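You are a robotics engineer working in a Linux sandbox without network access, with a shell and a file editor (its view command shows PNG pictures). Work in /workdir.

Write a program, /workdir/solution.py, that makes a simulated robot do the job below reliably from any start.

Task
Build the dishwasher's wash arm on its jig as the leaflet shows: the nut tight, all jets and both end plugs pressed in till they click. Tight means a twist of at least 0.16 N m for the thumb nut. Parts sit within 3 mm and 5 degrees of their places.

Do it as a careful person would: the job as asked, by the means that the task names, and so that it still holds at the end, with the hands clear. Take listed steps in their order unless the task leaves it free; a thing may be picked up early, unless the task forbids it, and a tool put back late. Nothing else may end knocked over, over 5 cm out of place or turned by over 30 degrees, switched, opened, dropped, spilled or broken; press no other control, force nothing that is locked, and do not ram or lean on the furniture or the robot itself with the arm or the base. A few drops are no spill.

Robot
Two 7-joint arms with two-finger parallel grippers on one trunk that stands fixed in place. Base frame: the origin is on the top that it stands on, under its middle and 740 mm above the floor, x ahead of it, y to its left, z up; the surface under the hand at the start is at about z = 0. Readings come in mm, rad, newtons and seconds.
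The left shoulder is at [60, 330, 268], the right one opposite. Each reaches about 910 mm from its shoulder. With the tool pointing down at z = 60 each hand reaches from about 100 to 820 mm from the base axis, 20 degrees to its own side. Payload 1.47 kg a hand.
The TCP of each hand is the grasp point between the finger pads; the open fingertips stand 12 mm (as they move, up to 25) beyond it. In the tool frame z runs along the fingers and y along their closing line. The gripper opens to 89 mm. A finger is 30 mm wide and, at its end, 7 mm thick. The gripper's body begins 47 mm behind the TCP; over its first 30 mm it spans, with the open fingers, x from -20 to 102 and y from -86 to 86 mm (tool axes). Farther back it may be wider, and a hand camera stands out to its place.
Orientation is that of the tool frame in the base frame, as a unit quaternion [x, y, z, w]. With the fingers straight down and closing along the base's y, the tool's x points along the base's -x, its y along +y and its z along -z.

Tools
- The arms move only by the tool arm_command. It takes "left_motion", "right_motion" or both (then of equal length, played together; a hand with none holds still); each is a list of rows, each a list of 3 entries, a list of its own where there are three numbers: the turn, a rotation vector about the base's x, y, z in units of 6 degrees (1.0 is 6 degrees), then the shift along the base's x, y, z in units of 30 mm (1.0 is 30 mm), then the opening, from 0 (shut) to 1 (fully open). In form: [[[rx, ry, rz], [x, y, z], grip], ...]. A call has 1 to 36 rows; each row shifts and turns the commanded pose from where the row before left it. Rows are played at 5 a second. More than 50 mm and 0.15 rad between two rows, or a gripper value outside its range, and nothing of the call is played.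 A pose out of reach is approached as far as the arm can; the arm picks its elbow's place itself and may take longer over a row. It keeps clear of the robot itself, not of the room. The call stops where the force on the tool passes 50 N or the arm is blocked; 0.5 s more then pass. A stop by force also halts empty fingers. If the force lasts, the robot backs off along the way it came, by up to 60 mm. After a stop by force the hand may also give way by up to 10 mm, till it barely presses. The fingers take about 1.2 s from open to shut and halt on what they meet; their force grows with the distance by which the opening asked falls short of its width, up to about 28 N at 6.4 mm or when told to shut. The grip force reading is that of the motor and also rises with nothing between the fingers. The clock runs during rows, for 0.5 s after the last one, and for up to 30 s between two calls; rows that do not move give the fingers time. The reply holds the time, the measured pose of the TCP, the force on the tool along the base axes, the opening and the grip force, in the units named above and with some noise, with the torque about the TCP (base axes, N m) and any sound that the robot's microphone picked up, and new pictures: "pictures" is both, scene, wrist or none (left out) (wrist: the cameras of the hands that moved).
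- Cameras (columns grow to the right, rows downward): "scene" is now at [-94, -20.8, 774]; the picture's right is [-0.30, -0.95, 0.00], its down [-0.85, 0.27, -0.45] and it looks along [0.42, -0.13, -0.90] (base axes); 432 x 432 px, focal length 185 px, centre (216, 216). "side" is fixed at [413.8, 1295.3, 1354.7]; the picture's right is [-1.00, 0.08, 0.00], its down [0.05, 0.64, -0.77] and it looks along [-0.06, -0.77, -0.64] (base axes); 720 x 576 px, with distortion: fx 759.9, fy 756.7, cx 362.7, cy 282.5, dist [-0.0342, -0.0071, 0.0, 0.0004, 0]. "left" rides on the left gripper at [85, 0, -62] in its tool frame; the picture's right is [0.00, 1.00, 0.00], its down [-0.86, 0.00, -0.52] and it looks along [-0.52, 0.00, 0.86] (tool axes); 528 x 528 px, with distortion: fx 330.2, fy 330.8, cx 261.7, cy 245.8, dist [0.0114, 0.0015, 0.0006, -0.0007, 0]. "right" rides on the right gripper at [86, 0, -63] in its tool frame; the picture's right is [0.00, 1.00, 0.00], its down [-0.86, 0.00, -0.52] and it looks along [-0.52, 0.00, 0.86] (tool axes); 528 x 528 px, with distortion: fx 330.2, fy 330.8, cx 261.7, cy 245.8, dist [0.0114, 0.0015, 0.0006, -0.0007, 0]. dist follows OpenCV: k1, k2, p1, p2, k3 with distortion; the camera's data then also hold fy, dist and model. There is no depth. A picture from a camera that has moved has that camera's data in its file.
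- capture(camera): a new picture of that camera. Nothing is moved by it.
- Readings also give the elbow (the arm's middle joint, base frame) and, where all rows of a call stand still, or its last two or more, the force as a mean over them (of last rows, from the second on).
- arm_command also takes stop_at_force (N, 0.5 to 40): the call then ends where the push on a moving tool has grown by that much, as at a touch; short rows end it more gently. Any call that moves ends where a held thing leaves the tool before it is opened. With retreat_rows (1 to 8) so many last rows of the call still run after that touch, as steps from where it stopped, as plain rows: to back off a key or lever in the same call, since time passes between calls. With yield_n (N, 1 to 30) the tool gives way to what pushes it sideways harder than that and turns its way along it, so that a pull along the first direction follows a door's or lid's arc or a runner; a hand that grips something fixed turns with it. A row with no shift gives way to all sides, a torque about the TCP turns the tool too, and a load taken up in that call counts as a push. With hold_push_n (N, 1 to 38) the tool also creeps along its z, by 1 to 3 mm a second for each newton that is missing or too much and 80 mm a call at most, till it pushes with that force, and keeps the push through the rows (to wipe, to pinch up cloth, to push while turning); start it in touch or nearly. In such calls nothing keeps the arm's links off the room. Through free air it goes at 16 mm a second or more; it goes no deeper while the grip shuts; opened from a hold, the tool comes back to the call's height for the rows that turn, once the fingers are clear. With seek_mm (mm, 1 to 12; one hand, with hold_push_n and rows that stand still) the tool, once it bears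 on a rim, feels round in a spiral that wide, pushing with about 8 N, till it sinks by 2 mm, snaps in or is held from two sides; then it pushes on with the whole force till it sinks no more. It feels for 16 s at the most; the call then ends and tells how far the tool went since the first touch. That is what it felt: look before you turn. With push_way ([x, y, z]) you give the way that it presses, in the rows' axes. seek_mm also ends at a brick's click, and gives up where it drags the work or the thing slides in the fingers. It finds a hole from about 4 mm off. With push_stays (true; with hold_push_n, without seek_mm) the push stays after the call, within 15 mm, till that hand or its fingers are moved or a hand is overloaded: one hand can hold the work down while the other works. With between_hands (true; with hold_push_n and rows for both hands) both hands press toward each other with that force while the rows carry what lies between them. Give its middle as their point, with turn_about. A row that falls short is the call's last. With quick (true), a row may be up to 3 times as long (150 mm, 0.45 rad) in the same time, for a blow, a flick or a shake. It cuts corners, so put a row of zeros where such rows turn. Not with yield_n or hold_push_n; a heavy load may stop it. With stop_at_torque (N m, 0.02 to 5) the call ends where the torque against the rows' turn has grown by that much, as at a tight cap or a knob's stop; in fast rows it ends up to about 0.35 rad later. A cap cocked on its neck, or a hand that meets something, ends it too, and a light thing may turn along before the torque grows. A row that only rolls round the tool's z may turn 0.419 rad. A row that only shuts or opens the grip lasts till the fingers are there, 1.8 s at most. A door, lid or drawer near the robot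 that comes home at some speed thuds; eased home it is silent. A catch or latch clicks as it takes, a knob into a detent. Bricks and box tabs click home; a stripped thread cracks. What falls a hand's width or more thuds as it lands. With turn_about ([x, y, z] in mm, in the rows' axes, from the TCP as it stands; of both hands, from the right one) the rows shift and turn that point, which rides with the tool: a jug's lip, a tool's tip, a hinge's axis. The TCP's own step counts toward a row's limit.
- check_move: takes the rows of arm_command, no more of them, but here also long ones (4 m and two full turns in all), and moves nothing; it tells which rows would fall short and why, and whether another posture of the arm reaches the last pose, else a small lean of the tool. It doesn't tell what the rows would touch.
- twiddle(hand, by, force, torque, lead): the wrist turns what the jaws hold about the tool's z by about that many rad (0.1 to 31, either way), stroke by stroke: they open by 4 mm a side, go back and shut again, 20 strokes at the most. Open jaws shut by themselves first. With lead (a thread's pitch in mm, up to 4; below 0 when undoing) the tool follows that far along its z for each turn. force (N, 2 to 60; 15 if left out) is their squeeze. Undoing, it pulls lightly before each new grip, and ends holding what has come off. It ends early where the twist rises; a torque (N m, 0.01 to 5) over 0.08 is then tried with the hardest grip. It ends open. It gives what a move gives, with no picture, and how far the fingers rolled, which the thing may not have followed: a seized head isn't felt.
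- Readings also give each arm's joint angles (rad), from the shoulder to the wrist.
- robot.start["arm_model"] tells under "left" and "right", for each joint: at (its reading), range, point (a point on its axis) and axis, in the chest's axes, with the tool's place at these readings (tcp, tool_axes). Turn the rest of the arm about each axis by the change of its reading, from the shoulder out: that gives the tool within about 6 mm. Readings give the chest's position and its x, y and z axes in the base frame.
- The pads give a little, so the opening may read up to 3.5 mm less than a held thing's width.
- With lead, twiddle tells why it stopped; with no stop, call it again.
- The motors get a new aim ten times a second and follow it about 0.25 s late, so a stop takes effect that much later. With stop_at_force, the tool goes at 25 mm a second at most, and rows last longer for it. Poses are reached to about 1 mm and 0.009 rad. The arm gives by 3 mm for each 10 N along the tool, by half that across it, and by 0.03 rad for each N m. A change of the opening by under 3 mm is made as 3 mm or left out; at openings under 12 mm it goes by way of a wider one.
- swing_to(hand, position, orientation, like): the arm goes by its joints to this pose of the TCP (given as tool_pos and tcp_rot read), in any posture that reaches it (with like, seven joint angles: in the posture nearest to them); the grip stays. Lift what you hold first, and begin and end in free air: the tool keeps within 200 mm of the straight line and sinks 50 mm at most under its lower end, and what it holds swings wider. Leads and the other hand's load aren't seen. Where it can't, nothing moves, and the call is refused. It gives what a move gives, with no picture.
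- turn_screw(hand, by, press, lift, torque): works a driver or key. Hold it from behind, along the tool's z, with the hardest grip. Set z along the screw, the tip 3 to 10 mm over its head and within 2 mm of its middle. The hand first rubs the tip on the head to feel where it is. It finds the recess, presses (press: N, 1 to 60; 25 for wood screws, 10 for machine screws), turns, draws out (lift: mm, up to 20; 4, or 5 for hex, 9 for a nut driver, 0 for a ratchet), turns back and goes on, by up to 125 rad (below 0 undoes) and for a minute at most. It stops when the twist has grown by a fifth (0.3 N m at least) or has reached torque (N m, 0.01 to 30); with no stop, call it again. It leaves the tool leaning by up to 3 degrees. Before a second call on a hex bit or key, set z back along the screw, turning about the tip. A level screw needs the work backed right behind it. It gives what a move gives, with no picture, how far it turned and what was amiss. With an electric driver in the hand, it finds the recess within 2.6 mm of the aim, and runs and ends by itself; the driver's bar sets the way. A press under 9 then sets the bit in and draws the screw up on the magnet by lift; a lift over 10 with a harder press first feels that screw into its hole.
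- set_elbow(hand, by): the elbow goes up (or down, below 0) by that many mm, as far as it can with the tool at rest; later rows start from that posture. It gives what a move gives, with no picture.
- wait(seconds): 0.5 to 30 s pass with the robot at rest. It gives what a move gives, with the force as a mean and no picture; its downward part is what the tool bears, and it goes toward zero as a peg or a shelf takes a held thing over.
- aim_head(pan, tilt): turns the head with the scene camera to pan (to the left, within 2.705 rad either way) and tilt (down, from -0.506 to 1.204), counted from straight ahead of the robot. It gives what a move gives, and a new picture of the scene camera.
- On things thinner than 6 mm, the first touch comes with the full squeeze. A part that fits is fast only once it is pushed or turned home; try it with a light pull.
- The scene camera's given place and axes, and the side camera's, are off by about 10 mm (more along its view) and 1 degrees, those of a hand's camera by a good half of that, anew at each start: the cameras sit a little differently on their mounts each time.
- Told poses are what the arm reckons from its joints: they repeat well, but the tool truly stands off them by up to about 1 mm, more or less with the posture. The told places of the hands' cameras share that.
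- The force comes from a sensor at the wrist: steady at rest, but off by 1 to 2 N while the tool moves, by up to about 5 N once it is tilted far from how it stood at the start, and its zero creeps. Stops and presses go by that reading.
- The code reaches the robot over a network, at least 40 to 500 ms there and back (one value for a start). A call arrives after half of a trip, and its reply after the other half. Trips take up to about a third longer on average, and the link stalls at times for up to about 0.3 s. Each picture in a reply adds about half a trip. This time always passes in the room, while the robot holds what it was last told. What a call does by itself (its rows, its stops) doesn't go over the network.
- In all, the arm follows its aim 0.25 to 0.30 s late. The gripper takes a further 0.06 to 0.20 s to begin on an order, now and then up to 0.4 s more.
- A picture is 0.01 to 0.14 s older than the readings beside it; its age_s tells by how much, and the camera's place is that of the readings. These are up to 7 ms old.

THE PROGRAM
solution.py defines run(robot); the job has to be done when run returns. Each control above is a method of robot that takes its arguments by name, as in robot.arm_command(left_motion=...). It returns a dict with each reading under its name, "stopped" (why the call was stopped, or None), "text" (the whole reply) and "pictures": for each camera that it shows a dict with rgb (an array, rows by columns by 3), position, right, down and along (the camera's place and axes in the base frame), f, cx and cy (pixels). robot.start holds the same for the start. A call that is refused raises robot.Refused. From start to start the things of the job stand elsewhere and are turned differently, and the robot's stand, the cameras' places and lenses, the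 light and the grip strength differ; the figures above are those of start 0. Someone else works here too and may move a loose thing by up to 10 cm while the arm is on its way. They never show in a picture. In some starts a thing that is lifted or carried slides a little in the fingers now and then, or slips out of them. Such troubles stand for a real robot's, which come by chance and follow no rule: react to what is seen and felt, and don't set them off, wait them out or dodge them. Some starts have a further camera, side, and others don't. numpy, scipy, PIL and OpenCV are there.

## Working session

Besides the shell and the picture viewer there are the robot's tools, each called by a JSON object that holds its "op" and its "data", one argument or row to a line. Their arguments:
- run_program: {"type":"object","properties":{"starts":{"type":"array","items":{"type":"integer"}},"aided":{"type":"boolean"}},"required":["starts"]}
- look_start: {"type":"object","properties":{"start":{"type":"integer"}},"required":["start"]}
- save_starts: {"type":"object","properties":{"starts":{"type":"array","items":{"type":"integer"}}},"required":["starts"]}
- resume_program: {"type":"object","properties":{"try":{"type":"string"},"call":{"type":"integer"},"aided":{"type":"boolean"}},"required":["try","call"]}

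Start 0 reads:
time_s: 0.0
left_tool_pos: [462.1, -29.0, 307.0]
left_tcp_rot: [0.0, 1.0, 0.0, 0.0]
left_contact_force: [0.0, 0.0, 0.0]
left_wrist_torque: [0.0, 0.0, 0.0]
left_gripper_width: 88.8
left_grip_force: 0.0
left_joint angles: [0.557, 0.211, 0.197, 1.557, -0.042, 1.377, -2.384]
left_elbow: [150.1, 262.0, 544.2]
right_tool_pos: [152.7, -608.6, 339.6]
right_tcp_rot: [0.0, 1.0, 0.0, 0.0]
right_contact_force: [0.0, 0.0, 0.0]
right_wrist_torque: [0.0, 0.0, 0.0]
right_gripper_width: 88.8
right_grip_force: 0.1
right_joint angles: [-1.201, -0.628, -0.033, 2.278, -0.019, 1.494, 1.915]
right_elbow: [11.0, -210.1, 536.1]
chest position: [-0.0, 0.2, 268.3]
chest axes: [[1.0, 0.0, 0.0], [0.0, 1.0, 0.0], [0.0, 0.0, 1.0]]
head pan, tilt: [-0.305, 1.11]
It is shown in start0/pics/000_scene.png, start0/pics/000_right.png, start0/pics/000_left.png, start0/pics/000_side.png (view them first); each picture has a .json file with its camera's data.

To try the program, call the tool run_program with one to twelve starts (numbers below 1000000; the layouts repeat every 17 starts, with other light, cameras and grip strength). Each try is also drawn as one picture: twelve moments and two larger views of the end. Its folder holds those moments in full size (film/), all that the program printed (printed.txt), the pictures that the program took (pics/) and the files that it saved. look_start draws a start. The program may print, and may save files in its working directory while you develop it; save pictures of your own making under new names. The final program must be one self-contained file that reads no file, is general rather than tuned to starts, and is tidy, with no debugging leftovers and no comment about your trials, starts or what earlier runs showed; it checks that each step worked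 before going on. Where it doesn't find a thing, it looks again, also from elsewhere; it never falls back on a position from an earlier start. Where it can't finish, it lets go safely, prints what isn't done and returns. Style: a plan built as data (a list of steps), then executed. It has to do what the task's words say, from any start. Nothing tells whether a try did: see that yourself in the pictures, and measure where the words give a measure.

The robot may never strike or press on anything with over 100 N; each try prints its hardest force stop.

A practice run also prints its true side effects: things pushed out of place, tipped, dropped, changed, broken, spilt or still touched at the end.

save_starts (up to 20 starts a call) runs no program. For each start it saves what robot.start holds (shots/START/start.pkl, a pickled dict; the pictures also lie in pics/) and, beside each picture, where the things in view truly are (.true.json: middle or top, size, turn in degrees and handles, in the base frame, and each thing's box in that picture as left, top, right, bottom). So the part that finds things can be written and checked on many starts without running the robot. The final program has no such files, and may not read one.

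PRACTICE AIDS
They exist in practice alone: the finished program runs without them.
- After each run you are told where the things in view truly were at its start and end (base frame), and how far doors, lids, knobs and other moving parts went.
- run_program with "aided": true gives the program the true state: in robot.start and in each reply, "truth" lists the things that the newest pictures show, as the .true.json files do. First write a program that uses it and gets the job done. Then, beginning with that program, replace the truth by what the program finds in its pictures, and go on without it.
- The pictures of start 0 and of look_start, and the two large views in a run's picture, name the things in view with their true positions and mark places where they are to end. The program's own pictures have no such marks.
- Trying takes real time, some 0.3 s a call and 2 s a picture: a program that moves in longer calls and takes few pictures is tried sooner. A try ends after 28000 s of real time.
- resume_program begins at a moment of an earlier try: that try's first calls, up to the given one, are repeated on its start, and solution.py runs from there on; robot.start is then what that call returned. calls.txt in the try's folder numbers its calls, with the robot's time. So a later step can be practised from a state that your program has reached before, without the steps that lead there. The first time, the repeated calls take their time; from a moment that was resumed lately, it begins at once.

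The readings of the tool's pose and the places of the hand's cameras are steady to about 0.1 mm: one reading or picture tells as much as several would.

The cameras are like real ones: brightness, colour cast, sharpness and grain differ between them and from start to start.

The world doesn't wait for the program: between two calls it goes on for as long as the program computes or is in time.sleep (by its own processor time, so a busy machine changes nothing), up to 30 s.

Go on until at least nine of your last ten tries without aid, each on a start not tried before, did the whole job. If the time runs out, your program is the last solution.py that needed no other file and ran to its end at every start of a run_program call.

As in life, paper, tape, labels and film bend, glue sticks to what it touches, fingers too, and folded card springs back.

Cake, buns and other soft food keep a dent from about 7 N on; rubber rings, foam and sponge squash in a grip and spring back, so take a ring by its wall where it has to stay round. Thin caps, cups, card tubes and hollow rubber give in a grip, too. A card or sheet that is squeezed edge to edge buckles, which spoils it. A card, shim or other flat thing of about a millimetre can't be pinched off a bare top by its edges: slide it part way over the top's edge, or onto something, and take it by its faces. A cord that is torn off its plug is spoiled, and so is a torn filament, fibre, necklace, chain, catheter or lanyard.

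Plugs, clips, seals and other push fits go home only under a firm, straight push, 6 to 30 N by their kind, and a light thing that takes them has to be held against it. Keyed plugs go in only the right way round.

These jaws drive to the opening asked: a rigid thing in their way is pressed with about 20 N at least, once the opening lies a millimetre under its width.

```bash
cd /workdir; ls -laR . | head -50; cat start0/pics/*.json; nproc; free -g; python3 -c "import numpy, scipy, cv2, PIL; print(numpy.__version__, scipy.__version__, cv2.__version__, PIL.__version__)"
```

```text
.:
total 16
drwxr-xr-x  4 agent agent 4096 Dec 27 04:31 .
drwxr-xr-x 22 root  root  4096 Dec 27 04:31 ..
drwxr-xr-x  2 agent agent 4096 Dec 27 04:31 pics
drwxr-xr-x  3 agent agent 4096 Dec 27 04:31 start0

./pics:
total 8
drwxr-xr-x 2 agent agent 4096 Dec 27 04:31 .
drwxr-xr-x 4 agent agent 4096 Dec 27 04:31 ..

./start0:
total 12
drwxr-xr-x 3 agent agent 4096 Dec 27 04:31 .
drwxr-xr-x 4 agent agent 4096 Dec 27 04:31 ..
drwxr-xr-x 2 agent agent 4096 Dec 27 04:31 pics

./start0/pics:
total 1628
drwxr-xr-x 2 agent agent   4096 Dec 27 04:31 .
drwxr-xr-x 3 agent agent   4096 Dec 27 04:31 ..
-rw-r--r-- 1 agent agent    269 Jan  1  1970 000_left.json
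-rw-r--r-- 1 agent agent 399241 Jan  1  1970 000_left.png
-rw-r--r-- 1 agent agent    266 Jan  1  1970 000_right.json
-rw-r--r-- 1 agent agent 366307 Jan  1  1970 000_right.png
-rw-r--r-- 1 agent agent    196 Jan  1  1970 000_scene.json
-rw-r--r-- 1 agent agent 254997 Jan  1  1970 000_scene.png
-rw-r--r-- 1 agent agent    272 Jan  1  1970 000_side.json
-rw-r--r-- 1 agent agent 614180 Jan  1  1970 000_side.png
{"position": [376.9, -29.0, 368.3], "right": [0.0009, 1.0, 0.0005], "down": [0.856, -0.0011, 0.5171], "along": [0.5171, -0.0001, -0.856], "f": 330.2, "cx": 261.7, "cy": 245.8, "fy": 330.8, "dist": [0.0114, 0.0015, 0.0006, -0.0007, 0], "model": "radial", "age_s": 0.024}{"position": [66.8, -608.7, 402.5], "right": [-0.0, 1.0, 0.0001], "down": [0.856, -0.0001, 0.5169], "along": [0.5169, 0.0001, -0.856], "f": 330.2, "cx": 261.7, "cy": 245.8, "fy": 330.8, "dist": [0.0114, 0.0015, 0.0006, -0.0007, 0], "model": "radial", "age_s": 0.035}{"position": [-94.0, -20.8, 774.0], "right": [-0.3004, -0.9538, 0.0], "down": [-0.8541, 0.2689, -0.4452], "along": [0.4246, -0.1337, -0.8954], "f": 185.2, "cx": 216.0, "cy": 216.0, "age_s": 0.035}{"position": [413.8, 1295.3, 1354.7], "right": [-0.9964, 0.0844, 0.0], "down": [0.054, 0.6378, -0.7683], "along": [-0.0649, -0.7656, -0.6401], "f": 759.9, "cx": 362.7, "cy": 282.5, "fy": 756.7, "dist": [-0.0342, -0.0071, 0.0, 0.0004, 0], "model": "radial", "age_s": 0.033}2
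               total        used        free      shared  buff/cache   available
Mem:               3           0           3           0           0           3
Swap:              0           0           0
2.3.5 1.16.1 4.12.0 12.3.0
```

View /workdir/start0/pics/000_scene.png

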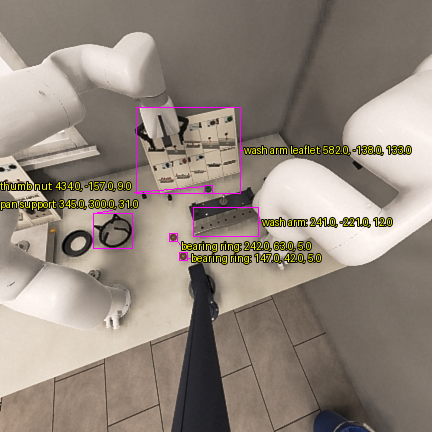

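View /workdir/start0/pics/000_left.png

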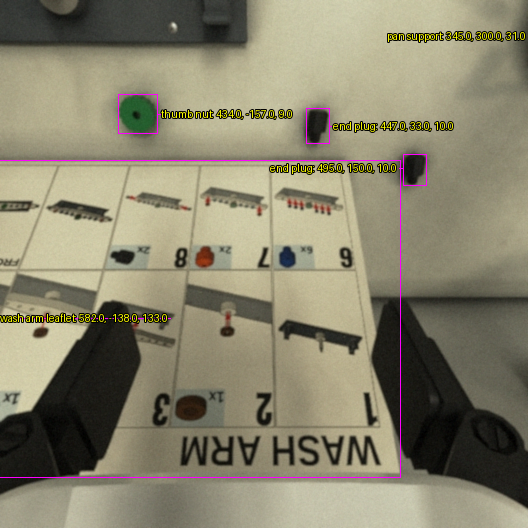

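View /workdir/start0/pics/000_right.png

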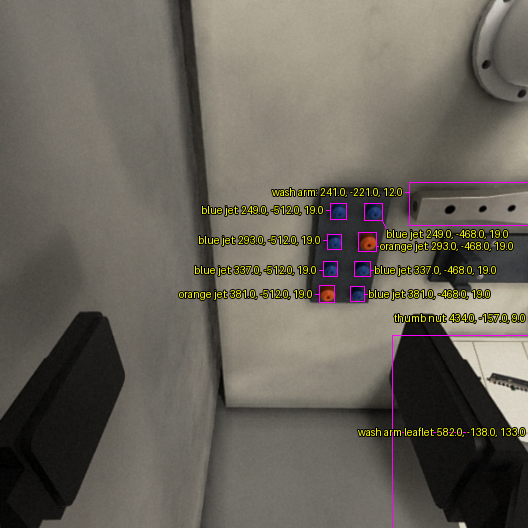

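View /workdir/start0/pics/000_side.png

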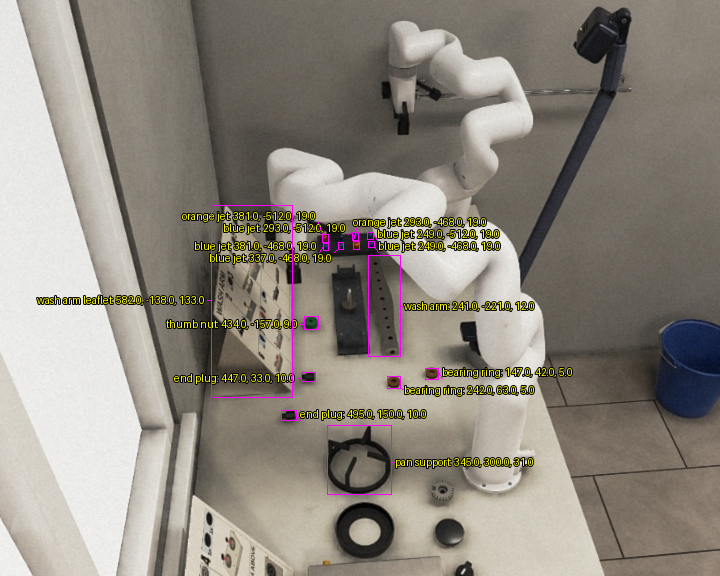

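{"op": "save_starts", "data": {
  "starts": [0,1,2,3,4,5,6,7,8,9,10,11,12,13,14,15,16]
}}

```text
shots/0: start.pkl, pics/000_scene.true.json, pics/000_right.true.json, pics/000_left.true.json, pics/000_side.true.json
shots/1: start.pkl, pics/000_scene.true.json, pics/000_right.true.json, pics/000_left.true.json, pics/000_side.true.json
shots/2: start.pkl, pics/000_scene.true.json, pics/000_right.true.json, pics/000_left.true.json, pics/000_side.true.json
shots/3: start.pkl, pics/000_scene.true.json, pics/000_right.true.json, pics/000_left.true.json, pics/000_side.true.json
shots/4: start.pkl, pics/000_scene.true.json, pics/000_right.true.json, pics/000_left.true.json, pics/000_side.true.json
shots/5: start.pkl, pics/000_scene.true.json, pics/000_right.true.json, pics/000_left.true.json, pics/000_side.true.json
shots/6: start.pkl, pics/000_scene.true.json, pics/000_right.true.json, pics/000_left.true.json, pics/000_side.true.json
shots/7: start.pkl, pics/000_scene.true.json, pics/000_right.true.json, pics/000_left.true.json, pics/000_side.true.json
shots/8: start.pkl, pics/000_scene.true.json, pics/000_right.true.json, pics/000_left.true.json, pics/000_side.true.json
shots/9: start.pkl, pics/000_scene.true.json, pics/000_right.true.json, pics/000_left.true.json, pics/000_side.true.json
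shots/10: start.pkl, pics/000_scene.true.json, pics/000_right.true.json, pics/000_left.true.json, pics/000_side.true.json
shots/11: start.pkl, pics/000_scene.true.json, pics/000_right.true.json, pics/000_left.true.json, pics/000_side.true.json
shots/12: start.pkl, pics/000_scene.true.json, pics/000_right.true.json, pics/000_left.true.json, pics/000_side.true.json
shots/13: start.pkl, pics/000_scene.true.json, pics/000_right.true.json, pics/000_left.true.json, pics/000_side.true.json
shots/14: start.pkl, pics/000_scene.true.json, pics/000_right.true.json, pics/000_left.true.json, pics/000_side.true.json
shots/15: start.pkl, pics/000_scene.true.json, pics/000_right.true.json, pics/000_left.true.json, pics/000_side.true.json
shots/16: start.pkl, pics/000_scene.true.json, pics/000_right.true.json, pics/000_left.true.json, pics/000_side.true.json
```

```bash
cd /workdir; ls -R shots/0 shots/1; for f in shots/0/pics/*.true.json; do echo $f; cat $f; echo; done; python3 -c "
import pickle
d=pickle.load(open('shots/0/start.pkl','rb'))
for k,v in d.items():
    if k=='pictures':
        for c,p in v.items(): print(c,{a:(b if a!='rgb' else b.shape) for a,b in p.items()})
    else: print(k,':',v)
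"
```

```text
shots/0:
pics
start.pkl

shots/0/pics:
000_left.json
000_left.png
000_left.true.json
000_right.json
000_right.png
000_right.true.json
000_scene.json
000_scene.png
000_scene.true.json
000_side.json
000_side.png
000_side.true.json

shots/1:
pics
start.pkl

shots/1/pics:
000_left.json
000_left.png
000_left.true.json
000_right.json
000_right.png
000_right.true.json
000_scene.json
000_scene.png
000_scene.true.json
000_side.json
000_side.png
000_side.true.json
shots/0/pics/000_left.true.json
{"time_s": 0.0, "things": [{"name": "wash arm", "centre": [241.0, -221.0, 12.0], "size": [380.0, 54.0, 24.0], "yaw": -88.0, "tilt": 0, "foot_top_z": [0.0, 24.0]}, {"name": "bearing ring", "centre": [242.0, 63.0, 5.0], "size": [32.0, 30.0, 9.0], "yaw": 36.0, "tilt": 0, "foot_top_z": [0.0, 9.0]}, {"name": "bearing ring", "centre": [147.0, 42.0, 5.0], "size": [32.0, 30.0, 9.0], "yaw": -150.0, "tilt": 0, "foot_top_z": [0.0, 9.0]}, {"name": "blue jet", "centre": [249.0, -468.0, 19.0], "size": [17.0, 17.0, 26.0], "yaw": -90.0, "tilt": 0, "foot_top_z": [6.0, 32.0]}, {"name": "blue jet", "centre": [293.0, -512.0, 19.0], "size": [17.0, 17.0, 26.0], "yaw": -90.0, "tilt": 0, "foot_top_z": [6.0, 32.0]}, {"name": "blue jet", "centre": [337.0, -468.0, 19.0], "size": [17.0, 17.0, 26.0], "yaw": -90.0, "tilt": 0, "foot_top_z": [6.0, 32.0]}, {"name": "blue jet", "centre": [337.0, -512.0, 19.0], "size": [17.0, 17.0, 26.0], "yaw": -90.0, "tilt": 0, "foot_top_z": [6.0, 32.0]}, {"name": "blue jet", "centre": [381.0, -468.0, 19.0], "size": [17.0, 17.0, 26.0], "yaw": -90.0, "tilt": 0, "foot_top_z": [6.0, 32.0]}, {"name": "blue jet", "centre": [249.0, -512.0, 19.0], "size": [17.0, 17.0, 26.0], "yaw": -90.0, "tilt": 0, "foot_top_z": [6.0, 32.0]}, {"name": "orange jet", "centre": [293.0, -468.0, 19.0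], "size": [21.0, 21.0, 26.0], "yaw": -90.0, "tilt": 0, "foot_top_z": [6.0, 32.0]}, {"name": "orange jet", "centre": [381.0, -512.0, 19.0], "size": [21.0, 21.0, 26.0], "yaw": -90.0, "tilt": 0, "foot_top_z": [6.0, 32.0]}, {"name": "end plug", "centre": [447.0, 33.0, 10.0], "size": [22.0, 22.0, 33.0], "yaw": -94.0, "tilt": 90, "foot_top_z": [-4.0, 25.0], "box": [306, 108, 329, 143]}, {"name": "end plug", "centre": [495.0, 150.0, 10.0], "size": [22.0, 22.0, 33.0], "yaw": -85.0, "tilt": 90, "foot_top_z": [-4.0, 25.0], "box": [403, 154, 426, 185]}, {"name": "thumb nut", "centre": [434.0, -157.0, 9.0], "size": [36.0, 36.0, 18.0], "yaw": -172.0, "tilt": 0, "foot_top_z": [0.0, 18.0], "box": [118, 94, 157, 133]}, {"name": "wash arm leaflet", "centre": [582.0, -138.0, 133.0], "size": [420.0, 193.0, 265.0], "yaw": -90.0, "tilt": 0, "foot_top_z": [0.0, 265.0], "box": [-24, 160, 400, 477]}, {"name": "pan support", "centre": [345.0, 300.0, 31.0], "size": [138.0, 138.0, 62.0], "yaw": -70.0, "tilt": 0, "foot_top_z": [0.0, 62.0], "box": [528, -14, 546, 82]}]}
shots/0/pics/000_right.true.json
{"time_s": 0.0, "things": [{"name": "wash arm", "centre": [241.0, -221.0, 12.0], "size": [380.0, 54.0, 24.0], "yaw": -88.0, "tilt": 0, "foot_top_z": [0.0, 24.0], "box": [409, 182, 544, 225]}, {"name": "bearing ring", "centre": [242.0, 63.0, 5.0], "size": [32.0, 30.0, 9.0], "yaw": 36.0, "tilt": 0, "foot_top_z": [0.0, 9.0]}, {"name": "bearing ring", "centre": [147.0, 42.0, 5.0], "size": [32.0, 30.0, 9.0], "yaw": -150.0, "tilt": 0, "foot_top_z": [0.0, 9.0]}, {"name": "blue jet", "centre": [249.0, -468.0, 19.0], "size": [17.0, 17.0, 26.0], "yaw": -90.0, "tilt": 0, "foot_top_z": [6.0, 32.0], "box": [364, 203, 382, 220]}, {"name": "blue jet", "centre": [293.0, -512.0, 19.0], "size": [17.0, 17.0, 26.0], "yaw":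 -90.0, "tilt": 0, "foot_top_z": [6.0, 32.0], "box": [327, 234, 341, 249]}, {"name": "blue jet", "centre": [337.0, -468.0, 19.0], "size": [17.0, 17.0, 26.0], "yaw": -90.0, "tilt": 0, "foot_top_z": [6.0, 32.0], "box": [354, 261, 370, 276]}, {"name": "blue jet", "centre": [337.0, -512.0, 19.0], "size": [17.0, 17.0, 26.0], "yaw": -90.0, "tilt": 0, "foot_top_z": [6.0, 32.0], "box": [323, 261, 337, 276]}, {"name": "blue jet", "centre": [381.0, -468.0, 19.0], "size": [17.0, 17.0, 26.0], "yaw": -90.0, "tilt": 0, "foot_top_z": [6.0, 32.0], "box": [350, 286, 364, 301]}, {"name": "blue jet", "centre": [249.0, -512.0, 19.0], "size": [17.0, 17.0, 26.0], "yaw": -90.0, "tilt": 0, "foot_top_z": [6.0, 32.0], "box": [330, 203, 346, 219]}, {"name": "orange jet", "centre": [293.0, -468.0, 19.0], "size": [21.0, 21.0, 26.0], "yaw": -90.0, "tilt": 0, "foot_top_z": [6.0, 32.0], "box": [358, 232, 376, 251]}, {"name": "orange jet", "centre": [381.0, -512.0, 19.0], "size": [21.0, 21.0, 26.0], "yaw": -90.0, "tilt": 0, "foot_top_z": [6.0, 32.0], "box": [319, 285, 334, 302]}, {"name": "end plug", "centre": [447.0, 33.0, 10.0], "size": [22.0, 22.0, 33.0], "yaw": -94.0, "tilt": 90, "foot_top_z": [-4.0, 25.0]}, {"name": "end plug", "centre": [495.0, 150.0, 10.0], "size": [22.0, 22.0, 33.0], "yaw": -85.0, "tilt": 90, "foot_top_z": [-4.0, 25.0]}, {"name": "thumb nut", "centre": [434.0, -157.0, 9.0], "size": [36.0, 36.0, 18.0], "yaw": -172.0, "tilt": 0, "foot_top_z": [0.0, 18.0], "box": [534, 306, 545, 328]}, {"name": "wash arm leaflet", "centre": [582.0, -138.0, 133.0], "size": [420.0, 193.0, 265.0], "yaw": -90.0, "tilt": 0, "foot_top_z": [0.0, 265.0], "box": [392, 335, 547, 533]}, {"name": "pan support", "centre": [345.0, 300.0, 31.0], "size": [138.0, 138.0, 62.0], "yaw": -70.0, "tilt": 0, "foot_top_z":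 [0.0, 62.0]}]}
shots/0/pics/000_scene.true.json
{"time_s": 0.0, "things": [{"name": "wash arm", "centre": [241.0, -221.0, 12.0], "size": [380.0, 54.0, 24.0], "yaw": -88.0, "tilt": 0, "foot_top_z": [0.0, 24.0], "box": [193, 207, 258, 236]}, {"name": "bearing ring", "centre": [242.0, 63.0, 5.0], "size": [32.0, 30.0, 9.0], "yaw": 36.0, "tilt": 0, "foot_top_z": [0.0, 9.0], "box": [169, 233, 177, 241]}, {"name": "bearing ring", "centre": [147.0, 42.0, 5.0], "size": [32.0, 30.0, 9.0], "yaw": -150.0, "tilt": 0, "foot_top_z": [0.0, 9.0], "box": [179, 252, 187, 260]}, {"name": "blue jet", "centre": [249.0, -468.0, 19.0], "size": [17.0, 17.0, 26.0], "yaw": -90.0, "tilt": 0, "foot_top_z": [6.0, 32.0]}, {"name": "blue jet", "centre": [293.0, -512.0, 19.0], "size": [17.0, 17.0, 26.0], "yaw": -90.0, "tilt": 0, "foot_top_z": [6.0, 32.0]}, {"name": "blue jet", "centre": [337.0, -468.0, 19.0], "size": [17.0, 17.0, 26.0], "yaw": -90.0, "tilt": 0, "foot_top_z": [6.0, 32.0]}, {"name": "blue jet", "centre": [337.0, -512.0, 19.0], "size": [17.0, 17.0, 26.0], "yaw": -90.0, "tilt": 0, "foot_top_z": [6.0, 32.0]}, {"name": "blue jet", "centre": [381.0, -468.0, 19.0], "size": [17.0, 17.0, 26.0], "yaw": -90.0, "tilt": 0, "foot_top_z": [6.0, 32.0]}, {"name": "blue jet", "centre": [249.0, -512.0, 19.0], "size": [17.0, 17.0, 26.0], "yaw": -90.0, "tilt": 0, "foot_top_z": [6.0, 32.0]}, {"name": "orange jet", "centre": [293.0, -468.0, 19.0], "size": [21.0, 21.0, 26.0], "yaw": -90.0, "tilt": 0, "foot_top_z": [6.0, 32.0]}, {"name": "orange jet", "centre": [381.0, -512.0, 19.0], "size": [21.0, 21.0, 26.0], "yaw": -90.0, "tilt": 0, "foot_top_z": [6.0, 32.0]}, {"name": "end plug", "centre": [447.0, 33.0, 10.0], "size": [22.0, 22.0, 33.0], "yaw": -94.0, "tilt": 90, "foot_top_z": [-4.0, 25.0]}, {"name": "end plug",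 "centre": [495.0, 150.0, 10.0], "size": [22.0, 22.0, 33.0], "yaw": -85.0, "tilt": 90, "foot_top_z": [-4.0, 25.0]}, {"name": "thumb nut", "centre": [434.0, -157.0, 9.0], "size": [36.0, 36.0, 18.0], "yaw": -172.0, "tilt": 0, "foot_top_z": [0.0, 18.0], "box": [204, 185, 212, 193]}, {"name": "wash arm leaflet", "centre": [582.0, -138.0, 133.0], "size": [420.0, 193.0, 265.0], "yaw": -90.0, "tilt": 0, "foot_top_z": [0.0, 265.0], "box": [136, 107, 240, 193]}, {"name": "pan support", "centre": [345.0, 300.0, 31.0], "size": [138.0, 138.0, 62.0], "yaw": -70.0, "tilt": 0, "foot_top_z": [0.0, 62.0], "box": [93, 213, 132, 248]}]}
shots/0/pics/000_side.true.json
{"time_s": 0.0, "things": [{"name": "wash arm", "centre": [241.0, -221.0, 12.0], "size": [380.0, 54.0, 24.0], "yaw": -88.0, "tilt": 0, "foot_top_z": [0.0, 24.0], "box": [368, 255, 400, 356]}, {"name": "bearing ring", "centre": [242.0, 63.0, 5.0], "size": [32.0, 30.0, 9.0], "yaw": 36.0, "tilt": 0, "foot_top_z": [0.0, 9.0], "box": [387, 376, 400, 388]}, {"name": "bearing ring", "centre": [147.0, 42.0, 5.0], "size": [32.0, 30.0, 9.0], "yaw": -150.0, "tilt": 0, "foot_top_z": [0.0, 9.0], "box": [425, 368, 438, 379]}, {"name": "blue jet", "centre": [249.0, -468.0, 19.0], "size": [17.0, 17.0, 26.0], "yaw": -90.0, "tilt": 0, "foot_top_z": [6.0, 32.0], "box": [368, 241, 374, 247]}, {"name": "blue jet", "centre": [293.0, -512.0, 19.0], "size": [17.0, 17.0, 26.0], "yaw": -90.0, "tilt": 0, "foot_top_z": [6.0, 32.0], "box": [352, 232, 358, 240]}, {"name": "blue jet", "centre": [337.0, -468.0, 19.0], "size": [17.0, 17.0, 26.0], "yaw": -90.0, "tilt": 0, "foot_top_z": [6.0, 32.0], "box": [338, 242, 343, 249]}, {"name": "blue jet", "centre": [337.0, -512.0, 19.0], "size": [17.0, 17.0, 26.0], "yaw": -90.0, "tilt": 0, "foot_top_z": [6.0, 32.0]},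 {"name": "blue jet", "centre": [381.0, -468.0, 19.0], "size": [17.0, 17.0, 26.0], "yaw": -90.0, "tilt": 0, "foot_top_z": [6.0, 32.0], "box": [323, 243, 328, 250]}, {"name": "blue jet", "centre": [249.0, -512.0, 19.0], "size": [17.0, 17.0, 26.0], "yaw": -90.0, "tilt": 0, "foot_top_z": [6.0, 32.0], "box": [367, 232, 373, 239]}, {"name": "orange jet", "centre": [293.0, -468.0, 19.0], "size": [21.0, 21.0, 26.0], "yaw": -90.0, "tilt": 0, "foot_top_z": [6.0, 32.0], "box": [353, 241, 359, 249]}, {"name": "orange jet", "centre": [381.0, -512.0, 19.0], "size": [21.0, 21.0, 26.0], "yaw": -90.0, "tilt": 0, "foot_top_z": [6.0, 32.0], "box": [322, 234, 328, 242]}, {"name": "end plug", "centre": [447.0, 33.0, 10.0], "size": [22.0, 22.0, 33.0], "yaw": -94.0, "tilt": 90, "foot_top_z": [-4.0, 25.0], "box": [301, 372, 315, 381]}, {"name": "end plug", "centre": [495.0, 150.0, 10.0], "size": [22.0, 22.0, 33.0], "yaw": -85.0, "tilt": 90, "foot_top_z": [-4.0, 25.0], "box": [281, 410, 296, 420]}, {"name": "thumb nut", "centre": [434.0, -157.0, 9.0], "size": [36.0, 36.0, 18.0], "yaw": -172.0, "tilt": 0, "foot_top_z": [0.0, 18.0], "box": [304, 316, 318, 329]}, {"name": "wash arm leaflet", "centre": [582.0, -138.0, 133.0], "size": [420.0, 193.0, 265.0], "yaw": -90.0, "tilt": 0, "foot_top_z": [0.0, 265.0], "box": [211, 205, 292, 397]}, {"name": "pan support", "centre": [345.0, 300.0, 31.0], "size": [138.0, 138.0, 62.0], "yaw": -70.0, "tilt": 0, "foot_top_z": [0.0, 62.0], "box": [327, 425, 391, 494]}]}
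stopped : None
text : time_s: 0.0
left_tool_pos: [462.1, -29.0, 307.0]
left_tcp_rot: [0.0, 1.0, 0.0, 0.0]
left_contact_force: [0.0, 0.0, 0.0]
left_wrist_torque: [0.0, 0.0, 0.0]
left_gripper_width: 88.8
left_grip_force: 0.0
left_joint angles: [0.557, 0.211, 0.197, 1.557, -0.042, 1.377, -2.384]
left_elbow: [150.1, 262.0, 544.2]
right_tool_pos: [152.7, -608.6, 339.6]
right_tcp_rot: [0.0, 1.0, 0.0, 0.0]
right_contact_force: [0.0, 0.0, 0.0]
right_wrist_torque: [0.0, 0.0, 0.0]
right_gripper_width: 88.8
right_grip_force: 0.1
right_joint angles: [-1.201, -0.628, -0.033, 2.278, -0.019, 1.494, 1.915]
right_elbow: [11.0, -210.1, 536.1]
chest position: [-0.0, 0.2, 268.3]
chest axes: [[1.0, 0.0, 0.0], [0.0, 1.0, 0.0], [0.0, 0.0, 1.0]]
head pan, tilt: [-0.305, 1.11]
time_s : 0.0
left_tool_pos : [462.1, -29.0, 307.0]
left_tcp_rot : [0.0, 1.0, 0.0, 0.0]
left_contact_force : [0.0, 0.0, 0.0]
left_wrist_torque : [0.0, 0.0, 0.0]
left_gripper_width : 88.8
left_grip_force : 0.0
left_joint angles : [0.557, 0.211, 0.197, 1.557, -0.042, 1.377, -2.384]
left_elbow : [150.1, 262.0, 544.2]
right_tool_pos : [152.7, -608.6, 339.6]
right_tcp_rot : [0.0, 1.0, 0.0, 0.0]
right_contact_force : [0.0, 0.0, 0.0]
right_wrist_torque : [0.0, 0.0, 0.0]
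right_gripper_width : 88.8
right_grip_force : 0.1
right_joint angles : [-1.201, -0.628, -0.033, 2.278, -0.019, 1.494, 1.915]
right_elbow : [11.0, -210.1, 536.1]
chest position : [-0.0, 0.2, 268.3]
chest axes : [[1.0, 0.0, 0.0], [0.0, 1.0, 0.0], [0.0, 0.0, 1.0]]
head pan, tilt : [-0.305, 1.11]
scene {'position': array([-94. , -20.8, 774. ]), 'right': array([-0.3004, -0.9538,  0.    ]), 'down': array([-0.8541,  0.2689, -0.4452]), 'along': array([ 0.4246, -0.1337, -0.8954]), 'f': 185.2, 'cx': 216.0, 'cy': 216.0, 'age_s': 0.035, 'rgb': (432, 432, 3)}
right {'position': array([  66.8, -608.7,  402.5]), 'right': array([-0.e+00,  1.e+00,  1.e-04]), 'down': array([ 8.560e-01, -1.000e-04,  5.169e-01]), 'along': array([ 5.169e-01,  1.000e-04, -8.560e-01]), 'f': 330.2, 'cx': 261.7, 'cy': 245.8, 'fy': 330.8, 'dist': array([ 0.0114,  0.0015,  0.0006, -0.0007,  0.    ]), 'model': 'radial', 'age_s': 0.035, 'rgb': (528, 528, 3)}
left {'position': array([376.9, -29. , 368.3]), 'right': array([9.e-04, 1.e+00, 5.e-04]), 'down': array([ 0.856 , -0.0011,  0.5171]), 'along': array([ 5.171e-01, -1.000e-04, -8.560e-01]), 'f': 330.2, 'cx': 261.7, 'cy': 245.8, 'fy': 330.8, 'dist': array([ 0.0114,  0.0015,  0.0006, -0.0007,  0.    ]), 'model': 'radial', 'age_s': 0.024, 'rgb': (528, 528, 3)}
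side {'position': array([ 413.8, 1295.3, 1354.7]), 'right': array([-0.9964,  0.0844,  0.    ]), 'down': array([ 0.054 ,  0.6378, -0.7683]), 'along': array([-0.0649, -0.7656, -0.6401]), 'f': 759.9, 'cx': 362.7, 'cy': 282.5, 'fy': 756.7, 'dist': array([-0.0342, -0.0071,  0.    ,  0.0004,  0.    ]), 'model': 'radial', 'age_s': 0.033, 'rgb': (576, 720, 3)}
arm_model : {'left': {'at': [0.55676, 0.21188, 0.1974, 1.55666, -0.04241, 1.37741, -2.3836], 'range': [[-3.05433, 3.05433], [-2.02458, 2.05949], [-3.05433, 3.05433], [-0.05236, 3.15905], [-3.05433, 3.05433], [-1.65806, 3.10669], [-3.05433, 3.05433]], 'point': [[60.0, 330.0, 0.0], [60.0, 330.0, 0.0], [112.3, 297.4, 286.5], [149.6, 262.1, 275.7], [406.8, 23.2, 285.8], [406.8, 23.2, 285.8], [462.0, -29.0, 188.8]], 'axis': [[0.0, 0.0, -1.0], [0.5284, 0.849, 0.0], [-0.1785, 0.1111, -0.9776], [0.6809, 0.7312, -0.0412], [-0.7127, 0.6746, 0.1923], [0.6874, 0.7263, 0.0003], [-0.0001, -0.0003, 1.0]], 'slides': [False, False, False, False, False, False, False], 'tcp': [462.0, -29.0, 39.0], 'tool_axes': [[-1.0, -0.0001, -0.0001], [-0.0001, 1.0, 0.0003], [0.0001, 0.0003, -1.0]]}, 'right': {'at': [-1.20061, -0.62867, -0.03368, 2.27696, -0.0199, 1.49313, 1.91445], 'range': [[-3.05433, 3.05433], [-2.02458, 2.05949], [-3.05433, 3.05433], [-0.05236, 3.15905], [-3.05433, 3.05433], [-1.65806, 3.10669], [-3.05433, 3.05433]], 'point': [[60.0, -330.0, 0.0], [60.0, -330.0, 0.0], [-2.3, -169.4, 237.0], [11.4, -209.6, 267.9], [127.3, -537.2, 318.5], [127.3, -537.2, 318.5], [152.9, -608.7, 221.5]], 'axis': [[0.0, 0.0, 1.0], [0.9322, 0.3618, 0.0], [-0.2128, 0.5482, 0.8088], [0.9416, 0.3362, 0.0198], [0.3367, -0.9384, -0.0777], [0.9413, 0.3377, 0.0001], [0.0, 0.0002, -1.0]], 'slides': [False, False, False, False, False, False, False], 'tcp': [152.9, -608.7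, 71.7], 'tool_axes': [[-1.0, -0.0008, 0.0], [-0.0008, 1.0, 0.0002], [0.0, 0.0002, -1.0]]}}
```

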